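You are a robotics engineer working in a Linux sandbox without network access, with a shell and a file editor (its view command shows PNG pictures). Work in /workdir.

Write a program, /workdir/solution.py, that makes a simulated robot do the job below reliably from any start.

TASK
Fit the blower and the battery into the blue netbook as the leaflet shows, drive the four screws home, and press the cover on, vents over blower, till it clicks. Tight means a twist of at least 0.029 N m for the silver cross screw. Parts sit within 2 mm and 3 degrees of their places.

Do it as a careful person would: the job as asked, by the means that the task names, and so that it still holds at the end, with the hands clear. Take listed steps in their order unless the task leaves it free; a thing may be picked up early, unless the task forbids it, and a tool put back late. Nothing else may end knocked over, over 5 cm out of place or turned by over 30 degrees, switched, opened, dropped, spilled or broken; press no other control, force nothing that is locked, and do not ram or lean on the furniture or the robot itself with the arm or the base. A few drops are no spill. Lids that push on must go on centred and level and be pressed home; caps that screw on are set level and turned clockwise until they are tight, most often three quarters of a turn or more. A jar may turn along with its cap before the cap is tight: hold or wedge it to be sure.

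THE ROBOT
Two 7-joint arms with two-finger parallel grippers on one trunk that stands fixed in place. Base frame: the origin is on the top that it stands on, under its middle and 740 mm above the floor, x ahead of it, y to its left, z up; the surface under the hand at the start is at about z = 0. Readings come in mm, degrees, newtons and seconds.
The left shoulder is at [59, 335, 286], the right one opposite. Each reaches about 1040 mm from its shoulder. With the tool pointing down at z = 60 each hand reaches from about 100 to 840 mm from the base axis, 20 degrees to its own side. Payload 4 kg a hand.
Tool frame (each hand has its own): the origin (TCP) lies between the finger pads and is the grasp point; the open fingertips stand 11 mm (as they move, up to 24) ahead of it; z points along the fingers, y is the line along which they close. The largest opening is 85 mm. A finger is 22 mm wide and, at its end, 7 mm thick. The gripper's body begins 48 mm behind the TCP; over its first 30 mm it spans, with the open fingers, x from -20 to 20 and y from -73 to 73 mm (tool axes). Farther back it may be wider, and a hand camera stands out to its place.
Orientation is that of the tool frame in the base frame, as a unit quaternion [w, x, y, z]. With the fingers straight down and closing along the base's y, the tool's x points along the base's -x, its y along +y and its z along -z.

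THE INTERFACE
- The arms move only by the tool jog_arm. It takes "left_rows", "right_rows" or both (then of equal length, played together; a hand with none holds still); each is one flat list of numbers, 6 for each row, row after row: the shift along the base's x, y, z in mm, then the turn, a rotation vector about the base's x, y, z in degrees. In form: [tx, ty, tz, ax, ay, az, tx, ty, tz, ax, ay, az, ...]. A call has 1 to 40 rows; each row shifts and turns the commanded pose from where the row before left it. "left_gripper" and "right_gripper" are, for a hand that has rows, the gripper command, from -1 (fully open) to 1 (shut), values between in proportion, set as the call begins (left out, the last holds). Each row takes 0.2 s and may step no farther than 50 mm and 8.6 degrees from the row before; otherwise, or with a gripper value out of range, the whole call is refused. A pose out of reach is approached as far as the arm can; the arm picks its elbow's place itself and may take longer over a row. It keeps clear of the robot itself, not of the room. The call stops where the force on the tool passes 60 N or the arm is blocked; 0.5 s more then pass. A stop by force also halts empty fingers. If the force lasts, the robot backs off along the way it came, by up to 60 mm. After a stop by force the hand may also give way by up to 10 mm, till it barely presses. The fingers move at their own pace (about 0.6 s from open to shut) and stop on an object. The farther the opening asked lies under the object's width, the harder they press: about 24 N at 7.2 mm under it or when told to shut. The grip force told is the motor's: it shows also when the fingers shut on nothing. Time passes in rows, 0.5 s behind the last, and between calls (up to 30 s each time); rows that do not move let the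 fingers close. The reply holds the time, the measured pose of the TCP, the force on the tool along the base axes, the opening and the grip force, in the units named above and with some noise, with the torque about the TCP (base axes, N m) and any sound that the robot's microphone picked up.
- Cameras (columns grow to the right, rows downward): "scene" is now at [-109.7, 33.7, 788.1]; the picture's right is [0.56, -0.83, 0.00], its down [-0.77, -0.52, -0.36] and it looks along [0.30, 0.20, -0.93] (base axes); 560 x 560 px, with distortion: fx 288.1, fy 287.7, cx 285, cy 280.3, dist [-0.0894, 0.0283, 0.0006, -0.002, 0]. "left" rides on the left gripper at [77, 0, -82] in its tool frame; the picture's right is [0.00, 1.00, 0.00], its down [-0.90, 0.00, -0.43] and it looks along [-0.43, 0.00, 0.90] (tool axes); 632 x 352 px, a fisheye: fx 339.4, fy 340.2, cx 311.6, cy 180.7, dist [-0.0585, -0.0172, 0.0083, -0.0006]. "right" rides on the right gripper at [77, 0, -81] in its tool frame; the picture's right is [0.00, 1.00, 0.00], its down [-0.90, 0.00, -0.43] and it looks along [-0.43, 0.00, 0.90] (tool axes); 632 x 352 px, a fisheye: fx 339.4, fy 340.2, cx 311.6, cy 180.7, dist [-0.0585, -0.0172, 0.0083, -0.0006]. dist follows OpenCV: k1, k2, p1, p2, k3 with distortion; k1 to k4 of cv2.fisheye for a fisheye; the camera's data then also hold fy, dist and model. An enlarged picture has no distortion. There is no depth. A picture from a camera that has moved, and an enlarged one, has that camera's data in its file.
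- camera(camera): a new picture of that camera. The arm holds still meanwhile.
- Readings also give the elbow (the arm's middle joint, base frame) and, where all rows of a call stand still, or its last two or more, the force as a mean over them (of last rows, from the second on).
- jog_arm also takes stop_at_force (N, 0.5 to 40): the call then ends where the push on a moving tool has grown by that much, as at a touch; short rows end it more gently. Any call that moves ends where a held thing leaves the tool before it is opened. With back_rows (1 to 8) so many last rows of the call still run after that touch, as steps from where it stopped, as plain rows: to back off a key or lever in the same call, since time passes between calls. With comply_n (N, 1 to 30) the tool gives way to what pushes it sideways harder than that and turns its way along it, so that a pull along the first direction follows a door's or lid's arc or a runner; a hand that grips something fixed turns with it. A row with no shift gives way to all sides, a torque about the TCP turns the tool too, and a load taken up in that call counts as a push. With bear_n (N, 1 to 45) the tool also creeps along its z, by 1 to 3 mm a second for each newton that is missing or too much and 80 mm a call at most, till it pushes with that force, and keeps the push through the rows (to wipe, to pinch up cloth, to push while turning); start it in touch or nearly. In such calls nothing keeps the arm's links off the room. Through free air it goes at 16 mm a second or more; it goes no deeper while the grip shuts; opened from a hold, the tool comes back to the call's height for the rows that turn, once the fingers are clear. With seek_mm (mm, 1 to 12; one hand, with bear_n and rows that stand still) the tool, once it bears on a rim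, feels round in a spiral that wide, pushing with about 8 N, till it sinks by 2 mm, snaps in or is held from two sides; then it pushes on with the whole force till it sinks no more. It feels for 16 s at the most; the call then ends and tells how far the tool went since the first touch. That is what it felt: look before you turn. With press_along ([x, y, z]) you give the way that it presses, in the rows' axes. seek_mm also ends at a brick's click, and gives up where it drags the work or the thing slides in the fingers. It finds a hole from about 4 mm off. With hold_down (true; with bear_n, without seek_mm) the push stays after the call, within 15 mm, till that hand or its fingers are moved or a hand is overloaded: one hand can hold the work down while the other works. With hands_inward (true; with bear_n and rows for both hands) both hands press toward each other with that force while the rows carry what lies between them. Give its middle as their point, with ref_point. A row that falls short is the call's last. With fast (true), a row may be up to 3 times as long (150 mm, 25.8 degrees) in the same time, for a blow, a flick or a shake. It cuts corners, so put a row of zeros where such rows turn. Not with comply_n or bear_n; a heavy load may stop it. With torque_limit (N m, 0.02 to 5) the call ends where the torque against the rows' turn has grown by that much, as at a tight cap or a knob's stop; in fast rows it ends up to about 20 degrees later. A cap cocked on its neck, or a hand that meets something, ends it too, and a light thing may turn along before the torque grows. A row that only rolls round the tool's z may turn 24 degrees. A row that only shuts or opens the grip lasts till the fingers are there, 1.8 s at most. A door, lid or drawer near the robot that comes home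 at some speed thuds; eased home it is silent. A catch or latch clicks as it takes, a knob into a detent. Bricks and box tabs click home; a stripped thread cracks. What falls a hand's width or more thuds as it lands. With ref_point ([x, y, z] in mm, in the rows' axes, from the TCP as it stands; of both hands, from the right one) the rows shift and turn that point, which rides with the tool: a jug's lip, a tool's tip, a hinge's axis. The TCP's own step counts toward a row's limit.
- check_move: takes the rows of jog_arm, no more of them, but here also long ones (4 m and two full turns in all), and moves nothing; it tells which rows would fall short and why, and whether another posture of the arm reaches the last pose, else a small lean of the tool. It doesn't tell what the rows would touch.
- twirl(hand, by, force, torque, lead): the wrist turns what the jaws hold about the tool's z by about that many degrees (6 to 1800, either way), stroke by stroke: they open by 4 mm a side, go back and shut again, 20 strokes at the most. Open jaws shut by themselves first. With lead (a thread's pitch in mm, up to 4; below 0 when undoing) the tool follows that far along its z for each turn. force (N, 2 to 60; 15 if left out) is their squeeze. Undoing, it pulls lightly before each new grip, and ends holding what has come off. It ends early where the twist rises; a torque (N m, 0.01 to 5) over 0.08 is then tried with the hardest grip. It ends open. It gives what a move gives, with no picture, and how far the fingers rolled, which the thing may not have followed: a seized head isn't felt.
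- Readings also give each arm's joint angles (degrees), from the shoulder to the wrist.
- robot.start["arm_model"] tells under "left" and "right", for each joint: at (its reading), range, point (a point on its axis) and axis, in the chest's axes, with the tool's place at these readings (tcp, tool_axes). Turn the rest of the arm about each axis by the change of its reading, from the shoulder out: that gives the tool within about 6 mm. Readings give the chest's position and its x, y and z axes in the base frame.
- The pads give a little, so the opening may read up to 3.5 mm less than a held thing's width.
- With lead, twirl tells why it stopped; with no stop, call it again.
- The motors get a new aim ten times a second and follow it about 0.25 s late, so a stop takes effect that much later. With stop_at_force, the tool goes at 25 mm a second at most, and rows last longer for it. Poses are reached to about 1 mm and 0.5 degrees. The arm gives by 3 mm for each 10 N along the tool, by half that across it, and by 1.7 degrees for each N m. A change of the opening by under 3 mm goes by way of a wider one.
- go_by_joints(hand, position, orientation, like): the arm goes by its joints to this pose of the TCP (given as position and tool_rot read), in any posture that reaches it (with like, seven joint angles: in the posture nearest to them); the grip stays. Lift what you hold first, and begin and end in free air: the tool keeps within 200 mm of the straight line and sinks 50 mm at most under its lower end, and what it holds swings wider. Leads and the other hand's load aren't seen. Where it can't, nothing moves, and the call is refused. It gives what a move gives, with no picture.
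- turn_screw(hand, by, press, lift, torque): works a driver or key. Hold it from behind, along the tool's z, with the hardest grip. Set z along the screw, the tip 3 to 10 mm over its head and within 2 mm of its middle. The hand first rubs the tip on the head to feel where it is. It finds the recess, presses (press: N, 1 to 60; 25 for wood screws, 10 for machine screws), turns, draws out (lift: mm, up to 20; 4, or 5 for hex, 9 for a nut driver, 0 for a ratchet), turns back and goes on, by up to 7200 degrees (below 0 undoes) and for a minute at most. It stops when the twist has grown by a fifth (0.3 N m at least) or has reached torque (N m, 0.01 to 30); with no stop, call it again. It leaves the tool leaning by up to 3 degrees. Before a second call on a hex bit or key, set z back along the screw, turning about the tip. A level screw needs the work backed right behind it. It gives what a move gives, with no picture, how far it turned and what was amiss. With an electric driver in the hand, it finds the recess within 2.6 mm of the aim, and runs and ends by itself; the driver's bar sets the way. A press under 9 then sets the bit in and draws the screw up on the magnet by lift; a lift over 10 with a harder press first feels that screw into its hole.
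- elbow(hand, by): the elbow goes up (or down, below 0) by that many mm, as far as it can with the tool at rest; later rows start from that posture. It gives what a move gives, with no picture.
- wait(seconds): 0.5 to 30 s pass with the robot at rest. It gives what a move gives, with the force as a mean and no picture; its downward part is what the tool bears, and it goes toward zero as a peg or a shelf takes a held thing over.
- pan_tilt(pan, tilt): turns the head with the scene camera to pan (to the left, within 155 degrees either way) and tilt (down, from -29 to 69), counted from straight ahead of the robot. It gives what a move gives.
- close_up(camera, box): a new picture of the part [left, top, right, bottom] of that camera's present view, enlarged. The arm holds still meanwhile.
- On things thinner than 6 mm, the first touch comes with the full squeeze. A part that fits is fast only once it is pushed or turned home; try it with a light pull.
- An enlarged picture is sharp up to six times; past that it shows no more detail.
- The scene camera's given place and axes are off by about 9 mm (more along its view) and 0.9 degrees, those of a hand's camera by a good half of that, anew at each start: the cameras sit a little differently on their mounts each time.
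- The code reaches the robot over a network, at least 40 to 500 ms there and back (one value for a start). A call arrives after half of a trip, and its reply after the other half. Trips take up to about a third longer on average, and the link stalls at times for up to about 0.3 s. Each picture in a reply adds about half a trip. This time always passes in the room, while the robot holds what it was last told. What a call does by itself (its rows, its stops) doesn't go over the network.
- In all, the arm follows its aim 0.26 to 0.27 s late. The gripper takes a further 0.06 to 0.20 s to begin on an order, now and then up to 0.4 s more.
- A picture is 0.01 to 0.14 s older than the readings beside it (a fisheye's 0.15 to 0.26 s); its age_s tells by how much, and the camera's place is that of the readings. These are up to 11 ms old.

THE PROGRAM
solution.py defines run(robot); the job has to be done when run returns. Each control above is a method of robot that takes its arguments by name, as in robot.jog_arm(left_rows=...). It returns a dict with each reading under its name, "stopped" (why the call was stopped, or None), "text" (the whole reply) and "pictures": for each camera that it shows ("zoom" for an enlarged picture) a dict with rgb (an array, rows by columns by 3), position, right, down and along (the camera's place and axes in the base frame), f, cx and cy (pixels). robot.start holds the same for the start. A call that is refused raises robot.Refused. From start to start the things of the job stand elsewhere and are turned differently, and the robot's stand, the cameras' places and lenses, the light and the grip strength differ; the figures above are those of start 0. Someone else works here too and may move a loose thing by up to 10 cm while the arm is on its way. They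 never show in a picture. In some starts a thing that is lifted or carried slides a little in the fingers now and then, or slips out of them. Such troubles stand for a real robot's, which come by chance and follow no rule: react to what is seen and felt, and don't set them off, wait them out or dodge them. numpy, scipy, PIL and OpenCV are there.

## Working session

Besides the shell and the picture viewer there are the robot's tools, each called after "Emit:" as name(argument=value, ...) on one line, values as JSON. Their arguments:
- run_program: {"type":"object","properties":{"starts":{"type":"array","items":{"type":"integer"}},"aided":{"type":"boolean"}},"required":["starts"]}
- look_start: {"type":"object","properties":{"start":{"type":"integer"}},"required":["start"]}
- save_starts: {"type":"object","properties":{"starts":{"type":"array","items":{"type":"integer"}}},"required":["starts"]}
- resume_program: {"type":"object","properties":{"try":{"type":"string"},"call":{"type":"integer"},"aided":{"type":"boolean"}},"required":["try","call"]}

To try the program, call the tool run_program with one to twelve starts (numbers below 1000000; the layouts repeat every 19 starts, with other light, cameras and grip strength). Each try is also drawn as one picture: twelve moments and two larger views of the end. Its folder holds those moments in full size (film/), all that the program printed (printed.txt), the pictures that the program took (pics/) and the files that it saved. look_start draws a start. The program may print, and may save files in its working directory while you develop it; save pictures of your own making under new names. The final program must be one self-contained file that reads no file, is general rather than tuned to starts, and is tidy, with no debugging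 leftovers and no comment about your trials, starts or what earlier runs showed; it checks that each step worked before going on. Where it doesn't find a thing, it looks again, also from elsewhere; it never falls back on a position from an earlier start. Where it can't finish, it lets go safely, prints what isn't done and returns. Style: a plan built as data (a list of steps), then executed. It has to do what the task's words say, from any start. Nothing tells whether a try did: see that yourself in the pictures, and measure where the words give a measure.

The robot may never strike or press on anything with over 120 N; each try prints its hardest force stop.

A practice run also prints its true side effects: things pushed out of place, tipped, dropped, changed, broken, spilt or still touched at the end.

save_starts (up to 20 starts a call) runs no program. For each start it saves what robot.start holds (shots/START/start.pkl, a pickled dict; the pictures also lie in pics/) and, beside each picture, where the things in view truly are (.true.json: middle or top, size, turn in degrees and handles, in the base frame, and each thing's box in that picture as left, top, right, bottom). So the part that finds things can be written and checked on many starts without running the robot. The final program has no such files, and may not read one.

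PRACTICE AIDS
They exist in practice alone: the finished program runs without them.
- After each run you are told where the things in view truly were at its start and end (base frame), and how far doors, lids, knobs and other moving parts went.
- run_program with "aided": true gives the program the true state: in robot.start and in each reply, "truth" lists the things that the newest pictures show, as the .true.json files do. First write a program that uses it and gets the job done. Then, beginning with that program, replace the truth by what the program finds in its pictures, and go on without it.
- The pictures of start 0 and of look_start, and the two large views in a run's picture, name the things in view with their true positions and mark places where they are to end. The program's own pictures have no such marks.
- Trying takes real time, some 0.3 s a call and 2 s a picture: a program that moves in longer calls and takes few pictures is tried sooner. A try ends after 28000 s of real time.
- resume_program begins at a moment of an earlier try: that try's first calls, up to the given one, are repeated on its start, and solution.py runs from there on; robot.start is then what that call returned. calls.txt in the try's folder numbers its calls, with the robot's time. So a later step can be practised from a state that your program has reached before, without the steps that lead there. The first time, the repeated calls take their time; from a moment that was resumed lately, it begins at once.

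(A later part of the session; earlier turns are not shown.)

```bash
cd /workdir; cat src/g_things.py; cat dev/r.py; cat dev/hooks.py; cat build.sh
```

```text
# ---------------------------------------------------------------- the things of the job, and how they are held

SEATS = {"blower": flat(-85, 43.7, 10), "battery": flat(0, -50, 10), "cover": flat(0, 0, 19)}
MAT_SPANS = (-165, 165), (-115, 115), (-1, 2)
FLOOR, TAB_TOP = 10.0, 18.2
SCREW_SET, HEAD_SET, HEAD_HOME, RECESS = 15.0, 27.0, 22.0, 3.0
FLATS, EDGES = 21.2, 22.85

# Where the upright screw and screwdriver are in the axes of the lying ones.
SCREW_LAID, DRIVER_LAID = frame((-5.8, 0, 1.55), (0, 75, 0)), frame((-64, 0, 10.6), (0, 90, 0))


def hold(point, yaw, lean, width, by_corner=False):
    """The tool's pose in a thing's axes: fingertips no lower than `point`, leaning about the closing line."""
    along = np.clip(lean, -9.5, 9.5) * by_corner
    lift = (11 - abs(along)) * np.sin(np.radians(abs(lean)))
    return flat(*point, yaw) @ DOWN @ frame((0, 0, -lift), (0, lean, 0)) @ frame((along, 0, -fingertips(width)))


class Holds(namedtuple("Holds", "cost width poses spare turned", defaults=(False, None))):
    """Tool poses that grip a thing across the same width and come to the same.

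    `spare` ones only serve to shift it. `turned` is the shape in which it is then put down, and the tool's pose in that.
    """

    def serve(self, shifting):
        return self.spare or not self.turned if shifting else not self.spare


def holds_from_above(point, yaw, width, leans, most=-1, by_corner=False, cost=0):
    """Holds from both sides and at several leans. Those that lean more than `most` are spare."""
    return [Holds(cost + 0.4 * abs(lean), width, [hold(point, yaw + way, lean, width, by_corner)], abs(lean) > most)
            for lean in leans for way in (0, 180)]


def holds_all_round(height, lean, width, aside=0.0):
    return [hold((0, 0, height), yaw, lean, width, True) @ flat(aside) for yaw in range(0, 360, 15)]


def cramped_holds(along, roll, aside):
    """Holds on the lying screwdriver from one side, drawn back so that the lower finger clears the table."""
    axis = flat(z=DRIVER_LAID[2, 3])
    moved = axis @ frame(turn=(roll, 0, 0)) @ flat(0, aside, 0.3 * abs(roll)) @ inverse(axis)
    return [holds._replace(poses=[moved @ holds.poses[0]])
            for holds in holds_from_above((along, 0, 1), 0, FLATS, (0,), cost=15 + 0.2 * abs(roll))]


def righting_hold(cost, width, pose, upright, laid):
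    """A slanting hold on a lying thing, with which it can be stood up."""
    return Holds(cost, width, [pose], turned=(upright, inverse(laid) @ pose))


def finger_points(opening, inward=0.0):
    """Points on the ends of both fingers, in tool axes. The fingers are about to shut by `inward`."""
    across = np.linspace(-11, 11, 12)
    zones = [(across, (0, 2, 4, 6.5), (0,)), ((-11, 11), (0, 2.5, 5, 7.5), range(2, 17, 2)), (across, (9, 12), (14,)),
             (across * (1.14 if inward > 2 else 1), np.linspace(0, -inward, 4), (0,))]
    return np.vstack([corners(along, np.outer((-1, 1), np.add(opening / 2, outward)).ravel(), np.subtract(fingertips(opening), back))
                      for along, outward, back in zones])


def blade(yaw, lean, roll, opening):
    """A tool pose with the middle of one finger's lowest edge at the origin. The roll raises the other finger."""
    tool = flat(yaw=yaw) @ DOWN @ frame(turn=(roll, 0, 0)) @ frame(turn=(0, lean, 0))
    ends = apply(tool, corners((0, -11, 11), np.multiply((-1, 1), opening / 2 + 3.5), (fingertips(opening),)))
    return flat(*-ends[ends[:, 2].round(2).argmin()]) @ tool


# Tool poses, each with its cost, that push a thing along x. They are aimed at the point `at` in the thing's axes.
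Pushers = namedtuple("Pushers", "at opening poses costs")


def screw_pushers(at):
    """The corner of one finger, which gets into narrow places."""
    options = corners(range(0, 360, 90), (0, 20, -20, 45, -45), (15, -15), (0, 2, -2, 4, -4))
    return Pushers(at, 70, np.array([flat(0, aside) @ blade(*turns, 70) for *turns, aside in options]),
                   np.abs(options) @ (0, 0.05, 0, 1.5))


class Shape:
    """A way in which a thing rests. `bodies` are the spans of boxes that fill it.

    To take it, the fingers open `room` wider than it and lift it by `rise`.
    """

    def __init__(self, model, bodies, holds=(), room=14.0, rise=30.0, fallen=False, pushers=None):
        self.model, self.bodies, self.holds = model, bodies, sorted(holds, key=lambda holds: holds.cost)
        self.room, self.rise, self.fallen, self.pushers = room, rise, fallen, pushers

    def blocks(self, pose):
        return [box(pose, *spans) for spans in self.bodies]

    def balls(self, pose):
        """Balls that fill the shape at this pose."""
        balls = []
        for block in self.blocks(pose):
            radius = block.half.min()
            stations = [np.linspace(radius - half, half - radius, int((half - radius) / 11) + 2 - (half == radius))
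                        for half in block.half]
            balls += [(*centre, radius) for centre in apply(block.pose, corners(*stations))]
        return np.array(balls)


SCREW_STANDS = Shape(
    SCREW, [((-3.5, 3.5), (-3.5, 3.5), (0, 12))],
    [Holds(0.4 * abs(lean), 7, holds_all_round(6, lean, 7)) for lean in range(-30, 31, 10)],
    room=8, rise=25, pushers=screw_pushers((0, 0, 0)))

SCREW_LIES = Shape(
    LYING_SCREW, [((-0.5, 6.5), (-3.5, 3.5), (0, 7)), ((-6, 0), (-2, 2), (0.3, 4.3))],
    [*[righting_hold(abs(lean - 55), 7, hold((2.3 + 0.35 * (55 - lean), 0, 0.3), 0, lean, 7, True), SCREW_STANDS, SCREW_LAID)
       for lean in (55, 52, 58, 49)],
     *holds_from_above((3, 0, 0.3), 0, 7, (0, -25, 25, -45, 45), by_corner=True),
     *holds_from_above((0.5, 0, 0.3), 90, 12.4, (0, -25, 25, -45, 45), by_corner=True, cost=5),
     *[holds for way in (-1, 1) for holds in
       holds_from_above((3 + 8.5 * way, 0, 0.3), 0, 7, (0,), cost=3)
       + holds_from_above((1.5, 0, 0.3), 25 * way, 7, (0,), cost=4)
       + holds_from_above((0.5, 8.5 * way, 0.3), 90, 12.4, (0,), cost=8)]],
    room=8, rise=25, fallen=True, pushers=screw_pushers((3, 0, 0)))

SCREW_ON_ITS_HEAD = Shape(
    SCREW, SCREW_STANDS.bodies,
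    [Holds(2 * height, width, holds_all_round(height, 0, width, 7.5), True, (SCREW_LIES, hold((3, 0, 0.3), 180, 55, 7, True)))
     for height, width in ((0.6, 7), (6.5, 5))],
    room=8, rise=25, fallen=True, pushers=SCREW_STANDS.pushers)

DRIVER_HOLD = hold((0, 0, 81.6), 0, 0, 21)
DRIVER_STANDS = Shape(
    DRIVER, [((-8, 8), (-8, 8), (34, 128)), ((-3, 3), (-3, 3), (0, 34))],
    [Holds(0, FLATS, holds_all_round(81.6, 0, 21)), *holds_from_above((0, 0, 81.6), 0, FLATS, (-30, -15, 15, 30))],
    rise=58)

DRIVER_LIES = Shape(
    LYING_DRIVER, [((-31, 67), (-10, 10), (0, 20)), ((-64, -31), (-3, 3), (7, 13))],
    [*[righting_hold(0.3 * abs(lean - 48), FLATS, hold((16, 0, 1), 0, lean, FLATS), DRIVER_STANDS, DRIVER_LAID)
       for lean in (58, 48, 38, 25, 12, 0)],
     *holds_from_above((16, 0, 1), 0, FLATS, range(-30, 31, 15)),
     *[holds for way in corners((16, 45), (-20, -10, 0, 10, 20), (-3.5, 3.5)) for holds in cramped_holds(*way)]],
    room=10, rise=58, fallen=True,
    pushers=Pushers((25, 0, 0), 0, np.array([hold((0, 0, 0), yaw, 0, 0) for yaw in range(0, 360, 15)]), 0))


class Thing:
    """A thing on the table. `base` is the height that it is first looked for at, `home` where it was first taken from.

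    `weight` is in newtons. A screw is `sure` once it has been seen from close by, and `missed` if no grip took it.
    """

    def __init__(self, name, shape, base=0.0, weight=0.0):
        self.name, self.shape, self.base, self.weight = name, shape, base, weight
        self.pose = self.seat = self.home = None
        self.sure, self.missed, self.pushes = False, False, 0

    @property
    def model(self):
        return self.shape.model

    @property
    def middle(self):
        return apply(self.pose, (0, 0, self.model.level))

    @property
    def body(self):
        return self.shape.blocks(self.pose)[0]


def things_of_the_job():
    leans = range(-40, 41, 10)
    return [
        Thing("netbook", Shape(NETBOOK, [((-141, 141), (-96, 96), (0, 27))])),
        Thing("blower", Shape(BLOWER, [((-36, 36), (-28, 28), (0, 9))],
                              holds_from_above((0, 19, 2.5), 90, 49, range(-40, 41, 8), 16)
                              + holds_from_above((0, 0.2, 2.5), 0, 55.5, range(-16, 17, 8)))),
        Thing("battery", Shape(BATTERY, [((-114, 114), (-26, 40), (0, 10))],
                               holds_from_above((0, 0, 1), 0, 52, leans, 20)
                               + [holds for u in (-28, 28) for holds in holds_from_above((u, 0, 1), 0, 52, (0, -20, 20), cost=8)]),
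              base=12, weight=2),
        Thing("cover", Shape(COVER, [((-140, 140), (-95, 95), (0, 14))],
                             [holds for v in STRIPS for holds in holds_from_above((0, v, 6.8), 0, 10, leans, 20)]),
              base=16, weight=1),
        Thing("screwdriver's foot", Shape(FOOT, [((-30, 30), (-30, 30), (0, 6)), ((-11, 11), (-11, 11), (0, 39))])),
        Thing("screwdriver", DRIVER_STANDS, weight=0.6)]
RESUME=('054_start123',5); LIMIT=4
def _exp(f):
    index=0
    pose=f.hole(index,SCREW_SET); f.heights.pop(index); s=f.note_screw(SCREW_STANDS,pose)
    tools=pose@np.array(holds_all_round(6,0,7))
    sts={h:h.stance(tools,15,f.snags(s,tools,15),touching=f.near(s,pose),rise=25) for h in f.hands.values()}
    hand=max(sts,key=lambda h:sts[h].score); st=sts[hand]; say(hand.side,brief(st)); f.use(hand)
    hand.fingers(15); hand.approach(st,25)
    def tr():
        hand.look(s.middle,20); return [(t['centre'],t['yaw']) for t in TRUTH[0] if 'silver' in t['name'] and length(np.array(t['centre'][:2])-pose[:2,3])<20]
    say(tr())
    f.lower_fingers(s,st.pose); hand.fingers(0)
    for k in range(9):
        z=hand.pose[2,3]; r=hand.jog([[0,0,1.5,0,0,0]]*4,stop_at_force=3)
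        say('pull',k,round(hand.pose[2,3]-z,1),hand.opening,r[hand.side+'_contact_force'],(r['stopped'] or '')[:20],hand.posture.round(),tr())
        if not r['stopped']: break
        if k:
            hand.fingers(15); hand.settle(st.pose); hand.fingers(0)
        if k<6:
            r=hand.roll(40,s.pose,torque_limit=0.15); say(r['stopped'],r[hand.side+'_torque'])
        else:
            r=hand.command('twirl',hand=hand.side,by=-360 if k<8 else 360,lead=-0.5,force=15); say('twirl',r['stopped'],r.get('turned'),r['text'].splitlines()[-1][:300])
            if hand.opening>8: hand.fingers(0)
    if r['stopped']: hand.fingers(15)
    hand.lift(20); say(tr())
    raise Halt()
_mp=make_plan
def make_plan(f):
    _mp(f); return [Step('exp',lambda:False,lambda:_exp(f),1)]

# ======== development hooks ========
import pickle as _pk, time as _time, traceback as _tb, os as _os, sys as _sys
LOG=[]; TAG=['']; TRUTH=[None]; CALLS=[]; WALL={}; FIT=[None]
_T0=_time.time(); _PICS=open('pics.bin','wb')
_look=Camera.look
def _logged(self,point,radius,at_load=False):
    v=_look(self,point,radius,at_load)
    if v is not None:
        d=dict(rgb=cv2.imencode('.png',v.rgb.astype(np.uint8))[1].tobytes(),f=v.f,centre=v.centre,carrier=v.carrier,aim=v.aim,mount=v.mount.copy(),
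               clear=cv2.imencode('.png',v.clear)[1].tobytes(),cam=self.name,t=self.link.now['t'],point=np.array(point,float),radius=radius,
               tag=TAG[0]+':'+'<'.join(_sys._getframe(i).f_code.co_name for i in (2,3,4)),truth=TRUTH[0],call=len(CALLS))
        if self.name!='scene':
            d.update(tool=self.pose,opening=self.opening)
            if FIT[0] and FIT[0].held: d['held']=(FIT[0].held.thing.name,FIT[0].held.grip)
        _pk.dump(d,_PICS); _PICS.flush(); LOG.append(None); v.index=len(LOG)-1
    return v
Camera.look=_logged
_call=Link.call; _SEEN={}; _CALLS=open('calls.bin','wb')
def _called(self,control,**a):
    t=_time.time()
    try: r=_call(self,control,**a)
    except Stuck as e:
        say('   !! REFUSED',control,str(e)[-70:],*([a['hand'],'from',np.round(self.now[a['hand']+'_joint angles']).tolist(),'to',np.round(a['like']).tolist(),np.round(a['position']).tolist()] if control=='go_by_joints' else [])); raise
    w=WALL.setdefault(control,[0,0]); w[0]+=1; w[1]+=_time.time()-t
    if r.get('truth'):
        TRUTH[0]=r['truth']
        for t in r['truth']:
            seen=_SEEN.setdefault(t['name'],[]); c=np.array(t['centre'])
            if not any(length(c-o)<3 and abs(t.get('tilt',0)-tl)<8 for o,tl in seen):
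                if len(CALLS)>45 and not (FIT[0].held and FIT[0].held.thing.name.split()[0] in t['name'] and length(FIT[0].held_pose[:2,3]-c[:2])<25): say('   TRUE',t['name'],t['centre'],t['yaw'],t.get('tilt'),'(first)' if not seen else '')
                seen.append((c,t.get('tilt',0)))
    CALLS.append((control,{k:np.array(v) if isinstance(v,np.ndarray) else v for k,v in a.items()},{k:v for k,v in r.items() if k not in('pictures','truth','arm_model')},TAG[0])); _pk.dump(CALLS[-1],_CALLS); _CALLS.flush(); CALLS[-1]=None
    for l in r['text'].splitlines():
        if any(k in l for k in('heard','leant','left the tool','blocked')): say('   !!',control,l[:150])
    return r
Link.call=_called
_OUT=open('trace.txt','w',buffering=1)
def say(*a): print(f'[{len(CALLS)} p{len(LOG)} t{CALLS and FIT[0].link.now["t"] or 0:.0f}]',*a,file=_OUT)
def show(T): return np.round(np.r_[T[:3,3],yaw_of(T),tilt_of(T)],1).tolist()
def brief(x):
    if isinstance(x,Fit): return f'Fit({show(x.pose)} {x.score:.2f} {x.shown:.2f})'
    if isinstance(x,Sighting): return f'Head({show(x.pose)[:3]} {x.ring:.2f} {x.cross:.2f})'
    if isinstance(x,Grasp): return f'Grasp({x.hand.side} {show(x.hold@inverse(DOWN))} {x.posture.round().tolist()} {x.score:.0f})'
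    if isinstance(x,Driving): return f'Driving({brief(x.stance)} {x.stroke})'
    if isinstance(x,Stance) and x.posture is None: return 'Stance(None)'
    if isinstance(x,Stance): return f'Stance({show(x.pose@inverse(DOWN))} {None if x.posture is None else x.posture.round().tolist()} {x.score:.0f})'
    if isinstance(x,(Thing,)): return x.name
    if isinstance(x,Shape): return str(shape_name(x))
    if isinstance(x,Hand): return x.side
    if isinstance(x,View): return f'p{x.index}'
    if isinstance(x,Model): return [k for k,v in globals().items() if v is x][0]
    if isinstance(x,np.ndarray): return str(show(x)) if x.shape==(4,4) else str(np.round(x,1).tolist())
    if isinstance(x,(list,tuple)): return '['+' '.join(brief(y) for y in x[:6])+']'
    if isinstance(x,(float,np.floating)): return f'{x:.2f}'
    return str(x)
_depth=[0]
def watch(owner,name,args=9,inner=False):
    f=owner[name] if isinstance(owner,dict) else getattr(owner,name)
    def g(*a,**k):
        quiet=_depth[0]>0; _depth[0]+=not inner
        try: r=f(*a,**k)
        finally: _depth[0]-=not inner
        b=a if isinstance(owner,dict) else a[1:]
        if not quiet: say(' ',name,*[brief(x) for x in b[:args]],'->',brief(r))
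        return r
    if isinstance(owner,dict): owner[name]=g
    else: setattr(owner,name,g)
for _n,_k in (('search',2),('fit_lying',2),('measure',2),('screw_heads',0),('specks',0),('fallen_driver',0),('standing_driver',0)): watch(globals(),_n,_k)
for _n,_k in (('best_grasp',1),('driving',2),('free_place',1),('screws_in',3)): watch(Fitter,_n,_k)
for _n,_k in (('feel',2),('take',1),('hold',2),('sits',1),('lower_fingers',2),('make_way',1),('unset_screw',1),('accept',1),('push_out',1)): watch(Fitter,_n,_k,True)
_jog=Hand.jog
def _jogged(self,rows,**o):
    r=_jog(self,rows,**o)
    if 'bear_n' in o or self.side+'_gripper' in o or (o.get('stop_at_force')==4 and r['stopped']):
        h=FIT[0].held
        say('  jog',{k:v for k,v in o.items() if k!='ref_point'},show(FIT[0].held_pose if h else self.pose),'j3,7',self.posture[[2,6]].round().tolist(),'open',self.opening,r[self.side+'_contact_force'],r[self.side+'_torque'],(r['stopped'] or '')[:60])
    return r
Hand.jog=_jogged
_cmd=Hand.command
def _cmded(self,control,**a):
    r=_cmd(self,control,**a)
    if control=='turn_screw':
        h=FIT[0].held; say('  turn',a['by'],'->',r.get('turned'),r['stopped'],show(FIT[0].held_pose),self.posture.round().tolist(),'open',self.opening)
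    return r
Hand.command=_cmded

SHAPES={k:v for k,v in list(globals().items()) if isinstance(v,Shape)}
def shape_name(x): return next((k for k,v in SHAPES.items() if v is x),None)
def snapshot(f):
    return dict(call=len(CALLS),start={k:v for k,v in _START[0].items() if k!='truth'},room={k:[tuple(b) if isinstance(b,Box) else dict(taken=np.packbits(b.taken),tall=np.packbits(b.tall),shape=b.taken.shape) for b in v] for k,v in f.room.items()},
        mounts={k:c.mount.copy() for k,c in {**f.hands,'scene':f.head}.items()},cal={k:h.calibrated for k,h in f.hands.items()},
        things={t.name:(t.pose,t.seat,t.home,shape_name(t.shape)) for t in f.things+f.screws},hand=f.hand and f.hand.side,
        held=f.held and (f.held.thing.name,f.held.grip,len(f.hand.load)),leads=[(l.__name__,p) for l,p in f.leads],heard=f.link.heard,
        plain=_pk.loads(_pk.dumps({k:v for k,v in f.__dict__.items() if isinstance(v,(bool,int,float,set,str)) or k in('heights','no_screws','misses','driver_seat')})))
_START=[None]
def _unbox(b):
    if not isinstance(b,dict): return Box(*b)
    t=Terrain.__new__(Terrain); un=lambda a:np.unpackbits(a)[:np.prod(b['shape'])].reshape(b['shape'])>0
    t.chart=Chart([],Terrain.LOW,Terrain.HIGH,0,Terrain.SCALE); t.tall=un(b['tall']); t.mark(un(b['taken'])); return t
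def restore(robot,S,now=None):
    now=now or robot.start; robot.start=S['start']; f=_Fitter(robot); f.link.now=now
    f.room.clear(); f.room.update({k.replace('foot',"screwdriver's foot") if k=='foot' else k:[_unbox(b) for b in v] for k,v in S['room'].items()})
    for k,c in {**f.hands,'scene':f.head}.items(): c.mount[:]=S['mounts'][k]
    for k,h in f.hands.items(): h.calibrated=S['cal'][k]
    by={t.name:t for t in f.things}; by['foot']=f.foot
    for n,v in S['things'].items():
        if n not in by: by[n]=Thing(n,SCREW_STANDS); f.screws.append(by[n])
        t=by[n]; t.pose,t.seat=v[:2]
        if len(v)>2: t.home=v[2]; t.shape=SHAPES.get(v[3],t.shape)
    for n,p in S.get('screws',()): t=Thing(n,SCREW_STANDS); t.pose=p; f.screws.append(t)
    f.numbers=itertools.count(50); f.hand=f.hands.get(S['hand']); f.__dict__.update(S['plain'])
    if 'leads' not in S: f.heights={}; f.looked=True; del f.__dict__['clicked']
    f.leads=[(getattr(f,n),p) for n,p in S.get('leads',())]; f.link.heard=S.get('heard','')
    if S['held']:
        f.hold(by[S['held'][0]],S['held'][1])
        if len(S['held'])>2 and not S['held'][2]: f.hand.load=NO_LOAD
    return f
STATES={}
_STATES=open('states.bin','wb')
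def _stream(path):
    f=open(path,'rb')
    while f.peek(1): yield _pk.load(f)
_make_plan=make_plan; _run=run; _Fitter=Fitter
RESUME=None; SKIP=(); LIMIT=999
class Halt(BaseException): pass
def make_plan(f):
    FIT[0]=f
    def wrap(step):
        def action():
            n=len(STATES)
            if n>=LIMIT: raise Halt()
            TAG[0]=str(n); _pk.dump(snapshot(f),_STATES); _STATES.flush(); STATES[n]=None; say('STEP',n,step.words,'| screws',[(shape_name(s.shape)[6:8],*show(s.pose)[:3]) for s in f.screws],{k:round(float(v),1) for k,v in f.heights.items()})
            try: return step.action()
            except Exception as e:
                say('TROUBLE' if isinstance(e,Trouble) else 'CRASH',repr(e),'at',' < '.join(x.name for x in _tb.extract_tb(e.__traceback__)[::-1] if x.name not in('g','action')))
                if not isinstance(e,Trouble): say(_tb.format_exc())
                raise
        return step._replace(action=action)
    return [wrap(s) for s in _make_plan(f) if not any(w in s.words for w in SKIP)]
def run(robot):
    global Fitter
    TRUTH[0]=robot.start.get('truth'); _START[0]=robot.start
    if RESUME:
        _p=f'/workdir/runs/{RESUME[0]}/states'; S=(list(_stream(_p+'.bin')) if _os.path.exists(_p+'.bin') else _pk.load(open(_p+'.pkl','rb')))[RESUME[1]]; _START[0]=S['start']; f=restore(robot,S); Fitter=lambda robot: f
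    try: _run(robot)
    except Halt: say('HALT')
    except Exception as e:
        say('CRASH',_tb.format_exc()); print('CRASH',repr(e)[:100])
    finally:
        say('END wall',round(_time.time()-_T0),'cpu',round(_time.process_time()),'MB',__import__('resource').getrusage(0).ru_maxrss//1024,{k:(n,round(t)) for k,(n,t) in WALL.items()})
#!/bin/sh
cd /workdir; cat src/[a-y]_*.py "$@" > solution.py; python3 -m py_compile solution.py
```

```bash
cd /workdir; ls runs | tail -15; grep -n "STEP\|TROUBLE\|twirl\|unset" runs/056_start127/trace.txt | head -40; cat dev/calls.py; cat src/d_finding.py | sed -n 1,274p
```

```text
054_start126
054_start127
054_start128
054_start129
055_start123
056_start121
056_start126
056_start127
056_start128
056_start130
056_start131
056_start133
056_start135
056_start138
056_start139
1:[0 p0 t0] STEP 0 look at the table | screws [] {}
28:[56 p26 t70] STEP 1 bring the netbook within reach | screws [('ST', 219.8, -371.8, 0.0), ('ST', 355.2, -406.0, 0.0), ('ST', 194.2, -444.6, 0.0)] {}
33:[56 p26 t70] STEP 2 fit the blower | screws [('ST', 219.8, -371.8, 0.0), ('ST', 355.2, -406.0, 0.0), ('ST', 194.2, -444.6, 0.0)] {}
84:[130 p38 t229] STEP 3 fit the battery | screws [('ST', 219.8, -371.8, 0.0), ('ST', 355.2, -406.0, 0.0), ('ST', 194.2, -444.6, 0.0), ('ST', 379.9, 80.5, 0.0)] {}
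110:[157 p42 t279] STEP 4 stand a screw in hole 1 | screws [('ST', 220.4, -372.5, 0.0), ('ST', 355.2, -406.0, 0.0), ('ST', 194.2, -444.6, 0.0), ('ST', 379.9, 80.5, 0.0)] {}
127:[188 p47 t322] STEP 5 drop test
141:[207 p49 t353] TROUBLE Trouble('test drop')
142:[207 p49 t353] STEP 6 raise the hand clear and empty it | screws [('ST', 220.9, -372.5, 0.0), ('ST', 355.2, -406.0, 0.0), ('ST', 194.2, -444.6, 0.0)] {0: 27.0}
144:[209 p49 t356] STEP 7 look for a missing screw | screws [('ST', 355.2, -406.0, 0.0), ('ST', 194.2, -444.6, 0.0)] {0: 27.0}
146:[212 p50 t359] STEP 8 stand stray screws on the table | screws [('ST', 355.2, -406.0, 0.0), ('ST', 194.2, -444.6, 0.0), ('ST', 147.9, -171.8, 18.0)] {0: 27.0}
169:[233 p53 t386] STEP 9 drop test
183:[254 p55 t416] TROUBLE Trouble('test drop')
184:[254 p55 t416] STEP 10 raise the hand clear and empty it | screws [('ST', 355.2, -406.0, 0.0), ('ST', 194.2, -444.6, 0.0), ('ST', 359.2, -179.4, 0.0)] {0: 27.0}
186:[256 p55 t418] STEP 11 look for a missing screw | screws [('ST', 355.2, -406.0, 0.0), ('ST', 194.2, -444.6, 0.0)] {0: 27.0}
188:[259 p56 t421] STEP 12 stand stray screws on the table | screws [('ST', 355.2, -406.0, 0.0), ('ST', 194.2, -444.6, 0.0), ('LI', 149.0, -28.2, 10.0)] {0: 27.0}
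207:[278 p58 t576] TROUBLE Trouble("a screw doesn't come out of its hole") at unset_screw < make_way < stand_stray
208:[278 p58 t576] STEP 13 raise the hand clear and empty it | screws [('ST', 355.2, -406.0, 0.0), ('ST', 194.2, -444.6, 0.0), ('LI', 150.8, -30.1, 10.0)] {0: 27.0}
210:[280 p58 t579] STEP 14 stand stray screws on the table | screws [('ST', 355.2, -406.0, 0.0), ('ST', 194.2, -444.6, 0.0), ('LI', 150.8, -30.1, 10.0)] {0: 27.0}
229:[299 p60 t737] TROUBLE Trouble("a screw doesn't come out of its hole") at unset_screw < make_way < stand_stray
230:[299 p60 t737] STEP 15 raise the hand clear and empty it | screws [('ST', 355.2, -406.0, 0.0), ('ST', 194.2, -444.6, 0.0), ('LI', 150.6, -29.4, 10.0)] {0: 27.0}
232:[301 p60 t740] STEP 16 stand stray screws on the table | screws [('ST', 355.2, -406.0, 0.0), ('ST', 194.2, -444.6, 0.0), ('LI', 150.6, -29.4, 10.0)] {0: 27.0}
251:[320 p62 t909] TROUBLE Trouble("a screw doesn't come out of its hole") at unset_screw < make_way < stand_stray
252:[320 p62 t909] STEP 17 raise the hand clear and empty it | screws [('ST', 355.2, -406.0, 0.0), ('ST', 194.2, -444.6, 0.0), ('LI', 150.8, -29.6, 10.0)] {0: 27.0}
254:[322 p62 t912] STEP 18 stand stray screws on the table | screws [('ST', 355.2, -406.0, 0.0), ('ST', 194.2, -444.6, 0.0), ('LI', 150.8, -29.6, 10.0)] {0: 27.0}
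273:[342 p64 t1079] TROUBLE Trouble("a screw doesn't come out of its hole") at unset_screw < make_way < stand_stray
274:[342 p64 t1079] STEP 19 raise the hand clear and empty it | screws [('ST', 355.2, -406.0, 0.0), ('ST', 194.2, -444.6, 0.0), ('LI', 151.5, -29.4, 10.0)] {0: 27.0}
276:[344 p64 t1081] STEP 20 stand stray screws on the table | screws [('ST', 355.2, -406.0, 0.0), ('ST', 194.2, -444.6, 0.0), ('LI', 151.5, -29.4, 10.0)] {0: 27.0}
295:[363 p66 t1246] TROUBLE Trouble("a screw doesn't come out of its hole") at unset_screw < make_way < stand_stray
296:[363 p66 t1246] STEP 21 raise the hand clear and empty it | screws [('ST', 355.2, -406.0, 0.0), ('ST', 194.2, -444.6, 0.0), ('LI', 151.5, -29.5, 10.0)] {0: 27.0}
298:[365 p66 t1248] STEP 22 stand stray screws on the table | screws [('ST', 355.2, -406.0, 0.0), ('ST', 194.2, -444.6, 0.0), ('LI', 151.5, -29.5, 10.0)] {0: 27.0}
318:[384 p68 t1415] TROUBLE Trouble("a screw doesn't come out of its hole") at unset_screw < make_way < stand_stray
319:[384 p68 t1415] STEP 23 raise the hand clear and empty it | screws [('ST', 355.2, -406.0, 0.0), ('ST', 194.2, -444.6, 0.0), ('LI', 152.0, -28.6, 10.0)] {0: 27.0}
321:[386 p68 t1418] STEP 24 stand stray screws on the table | screws [('ST', 355.2, -406.0, 0.0), ('ST', 194.2, -444.6, 0.0), ('LI', 152.0, -28.6, 10.0)] {0: 27.0}
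340:[407 p70 t1586] TROUBLE Trouble("a screw doesn't come out of its hole") at unset_screw < make_way < stand_stray
342:[407 p70 t1586] END wall 1512 cpu 82 MB 477 {'go_by_joints': (165, 233), 'pan_tilt': (1, 0), 'camera': (1, 1), 'close_up': (70, 79), 'wait': (49, 34), 'jog_arm': (93, 118), 'twirl': (28, 899)}
import sys,pickle,numpy as np
def stream(p):
    f=open(p,'rb')
    while f.peek(1): yield pickle.load(f)
run,a,b=sys.argv[1],int(sys.argv[2]),int(sys.argv[3])
for i,(c,args,r,tag) in enumerate(stream(f'/workdir/runs/{run}/calls.bin'),1):
    if a<=i<=b and c not in('close_up',):
        side=args.get('hand') or ('left' if 'left_rows' in args else 'right')
        if len(sys.argv)>4: side=sys.argv[4]
        s=c
        if c=='go_by_joints': s='go '+str(np.round(args['position'],1).tolist())
        if c=='jog_arm':
            rows=np.array(args[side+'_rows']).reshape(-1,6); s='jog '+str(np.round(rows.sum(0),1).tolist())+str({k:v for k,v in args.items() if not k.endswith('rows') and k!='ref_point'})
        print(i,side[0],s,'->',r.get(side+'_position'),np.round(r.get(side+'_joint angles')).astype(int).tolist(),r.get(side+'_contact_force'),r.get(side+'_opening'),(r.get('stopped') or '')[:50])


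# ---------------------------------------------------------------- finding screws

Sighting = namedtuple("Sighting", "pose ring cross")
PITCH = 0.7


def fourfold(image, centre, scale):
    """How much of the pattern round this pixel, or round one close by, repeats with each quarter turn."""
    rings = np.multiply.outer(np.arange(1.2, 2.2, 0.15), np.exp(2j * np.pi * np.arange(48) / 48))
    rings = np.add.outer(corners(*[np.linspace(-0.6, 0.6, 7)] * 2) @ (1, 1j), rings).reshape(-1, 48) / scale
    samples = cv2.remap(image, np.float32(centre[0] + rings.real), np.float32(centre[1] + rings.imag), cv2.INTER_LINEAR)
    power = (np.abs(np.fft.rfft(samples.reshape(49, -1, 48)) / 48) ** 2).mean(1)
    return np.max(power[:, 4::4].sum(1) / (power[:, 2:].sum(1) + 0.012 ** 2))


def screw_heads(views, middle, radius, base, count=1):
    """Where a round head with a cross in it shows, for screws that stand at the height `base`."""
    scale = 0.1 if radius < 20 else 0.22
    chart = Chart(views, middle[:2] - radius - 4, middle[:2] + radius + 4, base + SCREW.level, scale)
    if not chart.seen.any():
        return []
    image = cv2.GaussianBlur(shades(chart.rgb), (0, 0), max(0.7, 0.16 / scale)) * np.float32((1, 2, 4))
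    slopes = (cv2.Sobel(image, -1, 1, 0) + 1j * cv2.Sobel(image, -1, 0, 1)) / (8 * scale)
    power = (np.abs(slopes) ** 2).sum(-1) + 0.05 ** 2
    weight, direction = power ** 0.25, (slopes ** 2).sum(-1) / power
    steps = np.arange(-int(4.5 / scale), int(4.5 / scale) + 1) * scale
    offsets = steps + 1j * steps[:, None]

    def gather(values, kernel):
        return cv2.filter2D(values.astype(np.float32), -1, kernel.astype(np.float32))

    rim, outward = np.exp(-((np.abs(offsets) - 3.1) / 0.5) ** 2), np.exp(2j * np.angle(offsets))
    ring = (gather(weight * direction.real, rim * outward.real)
            + gather(weight * direction.imag, rim * outward.imag)) / gather(weight, rim)
    ring *= cv2.erode(chart.seen.astype(np.uint8), np.ones((int(5 / scale),) * 2), borderValue=0)
    brass = gather(image[..., 1] < -1, np.abs(offsets) < 2.4) * scale ** 2 > 1.5
    return [Sighting(flat(*chart.place((column, row)), base), value,
                     0 if brass[row, column] else fourfold(image[..., 0], (column, row), scale))
            for column, row, value in peaks(ring, 5 / scale, count, 0.45)]


def is_screw(head):
    return head.cross > 0.25 and (head.ring > 0.77 or head.cross > 0.75)


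def screw_shows(view, pose):
    """Does a screw stand at this pose? From a slant it is its shank that stands out."""
    heads = screw_heads([view], pose[:3, 3], 4, pose[2, 3])
    shank, beside = (shades(view.sample(apply(pose, points)[None])[0][0]) for points in
                     (corners(range(-2, 3), range(-2, 3), (3,)), np.c_[disc(0, 0, 8), np.full(25, 3)]))
    return bool(heads and heads[0].ring > 0.6) or np.mean(length(shank - np.median(beside, 0)) > 0.2) > 0.2


def brightness(view, pose, points, rows):
    """The logarithm of the brightness at these points, which are in the axes of `pose`, as so many rows."""
    return np.log(view.sample(apply(pose, points).reshape(rows, -1, 3))[0].mean(-1) + 10)


def threads(view, middle, radius):
    """Poses at which stripes of the thread's pitch show along x, on a patch no wider than a shank."""
    scale, found = 0.15, []
    steps, along = np.arange(-radius - 4, radius + 4, scale), np.arange(-17, 18)[None] * scale
    grid, window = np.stack(np.broadcast_arrays(steps, steps[:, None], 0), -1), np.cos(along * np.pi / 5.6)
    for yaw in range(0, 180, 15):
        colours, clear = view.sample(apply(flat(*middle, yaw), grid))
        fine = np.log(colours.mean(-1) + 10)
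        fine -= cv2.GaussianBlur(fine, (17, 1), 0.4 / scale)
        waves = [sum(cv2.filter2D(fine, -1, window * wave(2 * np.pi * along / (PITCH * share))) ** 2 for wave in (np.sin, np.cos))
                 for share in (0.88, 0.96, 1.04)]
        purity = (np.max([cv2.blur(power, (1, 13)) for power in waves], 0) * 2 / along.size
                  / (cv2.blur(cv2.filter2D(fine ** 2, -1, window ** 2), (1, 13)) + 0.003))
        beside = np.roll(purity, int(4 / scale), 0) + np.roll(purity, -int(4 / scale), 0)
        found += [(value, flat(*middle, yaw) @ flat(steps[column], steps[row]))
                  for column, row, value in peaks((purity - beside / 2) * clear, 4 / scale, 5, 0.24)]
    best = []
    for _, pose in sorted(found, key=lambda entry: -entry[0]):
        if sum(apart(pose, other) < 4 for other in best) < 3:
            best.append(pose)
    return best[:20]


def lying_screws(view, middle, radius, base):
    """Where a thread shows with a screw's outline round it and a smooth head beside it, as level poses."""
    fits = []
    for shank, way in itertools.product(threads(view, (*middle[:2], base + 4), radius), (0, 180)):
        fit = measure(LYING_SCREW, [view], shank @ flat(yaw=way) @ flat(2.3, 0, -4), 1.6, (1, 1, 0, 0, 0, 8))
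        head = brightness(view, fit.pose, corners(np.linspace(1.8, 3.2, 8), np.linspace(-2.6, 2.6, 9), (5,)), 8)
        body = brightness(view, fit.pose, corners(np.linspace(-4.5, 0, 30), np.linspace(-1.3, 1.3, 9), (4,)), 30)
        if fit.score > 0.6 and head.std(0).mean() < 0.12 and head.mean() > body.mean() + 0.05:
            fits.append((fit.score - 2 * head.std(0).mean(), fit.pose))
    return [pose for _, pose in sorted(fits, key=lambda entry: -entry[0])]


def head_down_screw(view, head):
    """If this round thing is a bright screw that stands on its head, its flat tip over the middle: its pose."""
    base = head.pose[2, 3]
    pose = flat(*view.ground(view.pixels(apply(head.pose, (0, 0, SCREW.level))), base + 5)[:2], base)

    def rings(pose, height, *radii):
        return brightness(view, pose, np.vstack([np.c_[disc(0, 0, r), np.full(25, height)] for r in radii]), len(radii))

    def shine(pose):
        *tip, chamfer = rings(pose, SCREW.level, 0.4, 1.05, 1.65)
        return np.min(tip) - np.ptp(tip) - np.percentile(chamfer, 70)

    rim, beside = rings(pose, 5, 2.9, 4.2)
    if head.ring < 0.7 or np.percentile(rim, 20) < np.median(beside) + 0.15:
        return None
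    pose = max((pose @ flat(*shift) for shift in corners(*[np.linspace(-1.5, 1.5, 16)] * 2)), key=shine)
    return pose if shine(pose) > 0.05 else None


# ---------------------------------------------------------------- finding the screwdriver

def is_handle(rgb):
    return shades(rgb)[..., 2] > 0.6


def fallen_driver(views, low, high, base):
    """The best fit of a lying screwdriver to the patches of its handle's green within a rectangle, or None."""
    fits = []
    for own in by_camera(views):
        chart = Chart(own, np.subtract(low, 90), np.add(high, 90), base + LYING_DRIVER.level, 1)
        for outline in patches(chart, morph(morph(is_handle(chart.rgb), cv2.MORPH_OPEN, 1), cv2.MORPH_DILATE, 20), 3000, 15000):
            middle, (first, second), yaw = cv2.minAreaRect(outline)
            fits += [fit_lying(LYING_DRIVER, own, flat(*middle, base, yaw + 90 * (second > first) + way) @ flat(-ahead), 7,
                               (10, 10, 10, 0, 5, 10)) for way in (0, 180) for ahead in (8, 18, 28, 38)]
    return max(filter(convincing, fits), key=lambda fit: fit.score, default=None)


def standing_driver(view, foot):
    """The pose, counted from the foot's place, of a screwdriver that rises from the foot; or None.

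    It is either home, or it leans with its collar stuck on the rim.
    """
    chart = Chart([view], foot[:2, 3] - 90, foot[:2, 3] + 90, DRIVER.level + 8, 1)
    neck = view.ground(view.pixels(apply(foot, (0, 0, 58))), chart.height)[:2]
    handle = chart.place(np.argwhere(morph(is_handle(chart.rgb), cv2.MORPH_OPEN, 1))[:, ::-1])
    if length(handle - neck).min(initial=99) > 10 or fallen_driver([view], foot[:2, 3], foot[:2, 3], 0):
        return None
    end = handle[length(handle - neck).argmax()]
    x, y = end - 9 * unit(end - neck) - foot[:2, 3]
    lean = np.degrees(np.arcsin(min(np.hypot(x, y) / (DRIVER.level - COLLAR_END), 0.7)))
    if lean < 5:
        return flat(z=DRIVER_REST)
    return flat(0, 0, RIM, np.degrees(np.arctan2(y, x))) @ frame(turn=(0, lean, 0)) @ flat(z=-COLLAR_END)


def driver_by_its_collar(view, tool, pose):
    """The pose of a held screwdriver whose handle ends where `pose` has it.

    A collar that doesn't show has swung behind the handle.
    """
    grip = inverse(tool) @ pose
    pivot = tool @ frame(apply(grip, (0, 0, HANDLE_END)) + (8.5, 0, 0))
    straight = swung(pose, pivot, np.degrees(np.arctan2(grip[0, 2], -grip[2, 2])))
    fits = [measure(COLLAR, [view], swung(straight, pivot, swing), 1.5, (0, 0, 0, 0.5, 4, 0), pivot)
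            for swing in (-8, 0, 8, 16)]
    best = max(fits, key=lambda fit: fit.score * fit.shown ** 0.4 - 0.004 * tilt_of(inverse(pose) @ fit.pose))
    return best.pose if best.score > 0.5 else swung(straight, pivot, -14)


# ---------------------------------------------------------------- the table and what stands on it

def table_pixels(chart):
    """Where the chart shows the bare green table."""
    tint = cv2.GaussianBlur(shades(chart.rgb), (0, 0), 0.8)
    greenish = chart.seen & (tint[..., 2] > 0.08) & (tint[..., 2] < 0.5)
    usual = np.median(tint[greenish], 0) if greenish.any() else np.zeros(3)
    return chart.seen & np.all(np.abs(tint - usual) < (0.9, 0.25, 0.45 * usual[2]), -1)


def balanced(views):
    """One camera's views, with their colours scaled so that the table looks as it does to the others."""
    views = list(filter(None, views))
    chart = Chart(views, (-80, -700), (600, 750), 0, 5)
    table = chart.rgb[table_pixels(chart)]
    for view in views if len(table) else ():
        view.rgb *= MAT / np.median(table, 0)
    return views


def morph(mask, operation, size):
    kernel = cv2.getStructuringElement(cv2.MORPH_ELLIPSE, (2 * int(size) + 1,) * 2)
    return cv2.morphologyEx(mask.astype(np.uint8), operation, kernel) > 0


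def patches(chart, mask, least, most=np.inf):
    """The outlines, on the table, of the mask's patches whose area lies within these bounds."""
    outlines, _ = cv2.findContours(mask.astype(np.uint8), cv2.RETR_EXTERNAL, cv2.CHAIN_APPROX_SIMPLE)
    return [chart.place(outline[:, 0]).astype(np.float32) for outline in outlines
            if least < cv2.contourArea(outline) * chart.scale ** 2 < most]


def specks(views, low, high, blocks):
    """The places of screw-sized things that lie by themselves on the table, outside these boxes."""
    chart = Chart(views, np.subtract(low, 15), np.add(high, 15), 9, 0.5)
    table = table_pixels(chart)
    other = morph(~table, cv2.MORPH_CLOSE, 2) & ~chart.shadow(blocks)
    found = []
    for outline in patches(chart, other, 9, 130):
        middle, radius = cv2.minEnclosingCircle(outline)
        inside = np.all(np.clip(middle, low, high) == middle)
        if inside and radius < 10 and chart.at(table, disc(*middle, radius + 2)).mean() > 0.7:
            found.append(np.array(middle))
    return found


def leaflet_box(chart, table, hull):
    """The leaning board whose foot is the hull's longest side that faces the robot."""
    left, right = max(zip(hull, np.roll(hull, -1, 0)), key=lambda side: (side[0] - side[1])[1] - 2.5 * np.ptp(side, 0)[0])
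    along = unit(left - right)
    on_line = hull[np.abs((hull - right) @ (along[1], -along[0])) < 9] @ along - right @ along
    ends = np.array([on_line.min(), on_line.max()])
    free = chart.at(table, right + np.outer(ends + (-14, 14), along))
    ends += max(0, 420 - np.ptp(ends)) * np.where(free, 0, (-1, 1))
    foot = flat(*right, 0, np.degrees(np.arctan2(-along[0], along[1])))
    return box(foot @ frame(turn=(0, 19, 0)), (0, 200), ends, (-100, 285))


class Terrain:
    """The cells of the table that are taken. Small patches count as low things, large ones as tall."""

    LOW, HIGH, SCALE = (-120, -1100), (900, 1200), 2

    def __init__(self, chart, taken):
        self.chart, self.tall = chart, morph(morph(taken, cv2.MORPH_OPEN, 27), cv2.MORPH_DILATE, 14)
        self.mark(taken)

    def mark(self, taken):
        self.taken = taken
        self.layers = [(self.SCALE * cv2.distanceTransform(np.uint8(~mask), cv2.DIST_L2, 5).clip(0, 999), height)
                       for mask, height in ((taken, 22), (morph(taken & self.tall, cv2.MORPH_DILATE, 6), 80))]

    def add(self, outline):
        self.mark(self.taken | self.chart.filled(outline))

    def carve(self, view):
        """Free the cells in which a picture shows the bare table."""
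        bare = table_pixels(Chart([view], self.LOW, self.HIGH, 0, self.SCALE))
        self.mark(morph(self.taken & ~bare, cv2.MORPH_OPEN, 2))

    def distance(self, points):
        return np.min([np.hypot(self.chart.at(gaps, points), np.maximum(np.asarray(points)[..., 2] - height, 0))
                       for gaps, height in self.layers], 0)


# The window's corner juts into the room: how far it is from the back wall and from the left wall.
WINDOW = 165, 1120


def surroundings(views, known):
    """The walls, the leaflets and whatever else stands on the table besides the `known` boxes."""
    chart = Chart(views, Terrain.LOW, Terrain.HIGH, 0, Terrain.SCALE)
    table = table_pixels(chart)
    top = np.vstack([patch for patch in patches(chart, morph(table, cv2.MORPH_OPEN, 6), 20000) if patch[:, 0].min() < 400])
    far, right, left = top[top[:, 1] > -200, 0].max(), top[:, 1].min(), top[:, 1].max()
    walls = [box(flat(), along, across, (0, 3000)) for along, across in (
        ((far, 3000), (-3000, 3000)), ((-3000, 3000), (left, 3000)), ((far - WINDOW[0], 3000), (-3000, left - WINDOW[1])))]
    (_, r0), (c1, r1) = chart.cell([(0, right + 30), (far - 30, left - 30)]).astype(int)
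    busy = np.zeros_like(table)
    busy[r0:r1, :c1] = (morph(chart.seen, cv2.MORPH_ERODE, 10) & ~table)[r0:r1, :c1]
    busy &= ~morph(chart.shadow(known), cv2.MORPH_DILATE, 4)
    tint = shades(chart.rgb) - np.median(shades(chart.rgb[table]), 0)
    paper = busy & (tint[..., 0] > 0) & (np.abs(tint[..., 1]) < 0.35)
    leaflets = []
    for outline in patches(chart, morph(morph(paper, cv2.MORPH_CLOSE, 2), cv2.MORPH_OPEN, 1), 20000):
        hull = cv2.convexHull(outline)[:, 0]
        if hull[:, 0].min() > 200:
            leaflets.append(leaflet_box(chart, table, hull))
            busy &= ~morph(chart.filled(hull), cv2.MORPH_DILATE, 5)
    return {"walls": walls, "leaflets": leaflets, "clutter": [Terrain(chart, morph(busy, cv2.MORPH_OPEN, 2))]}
```

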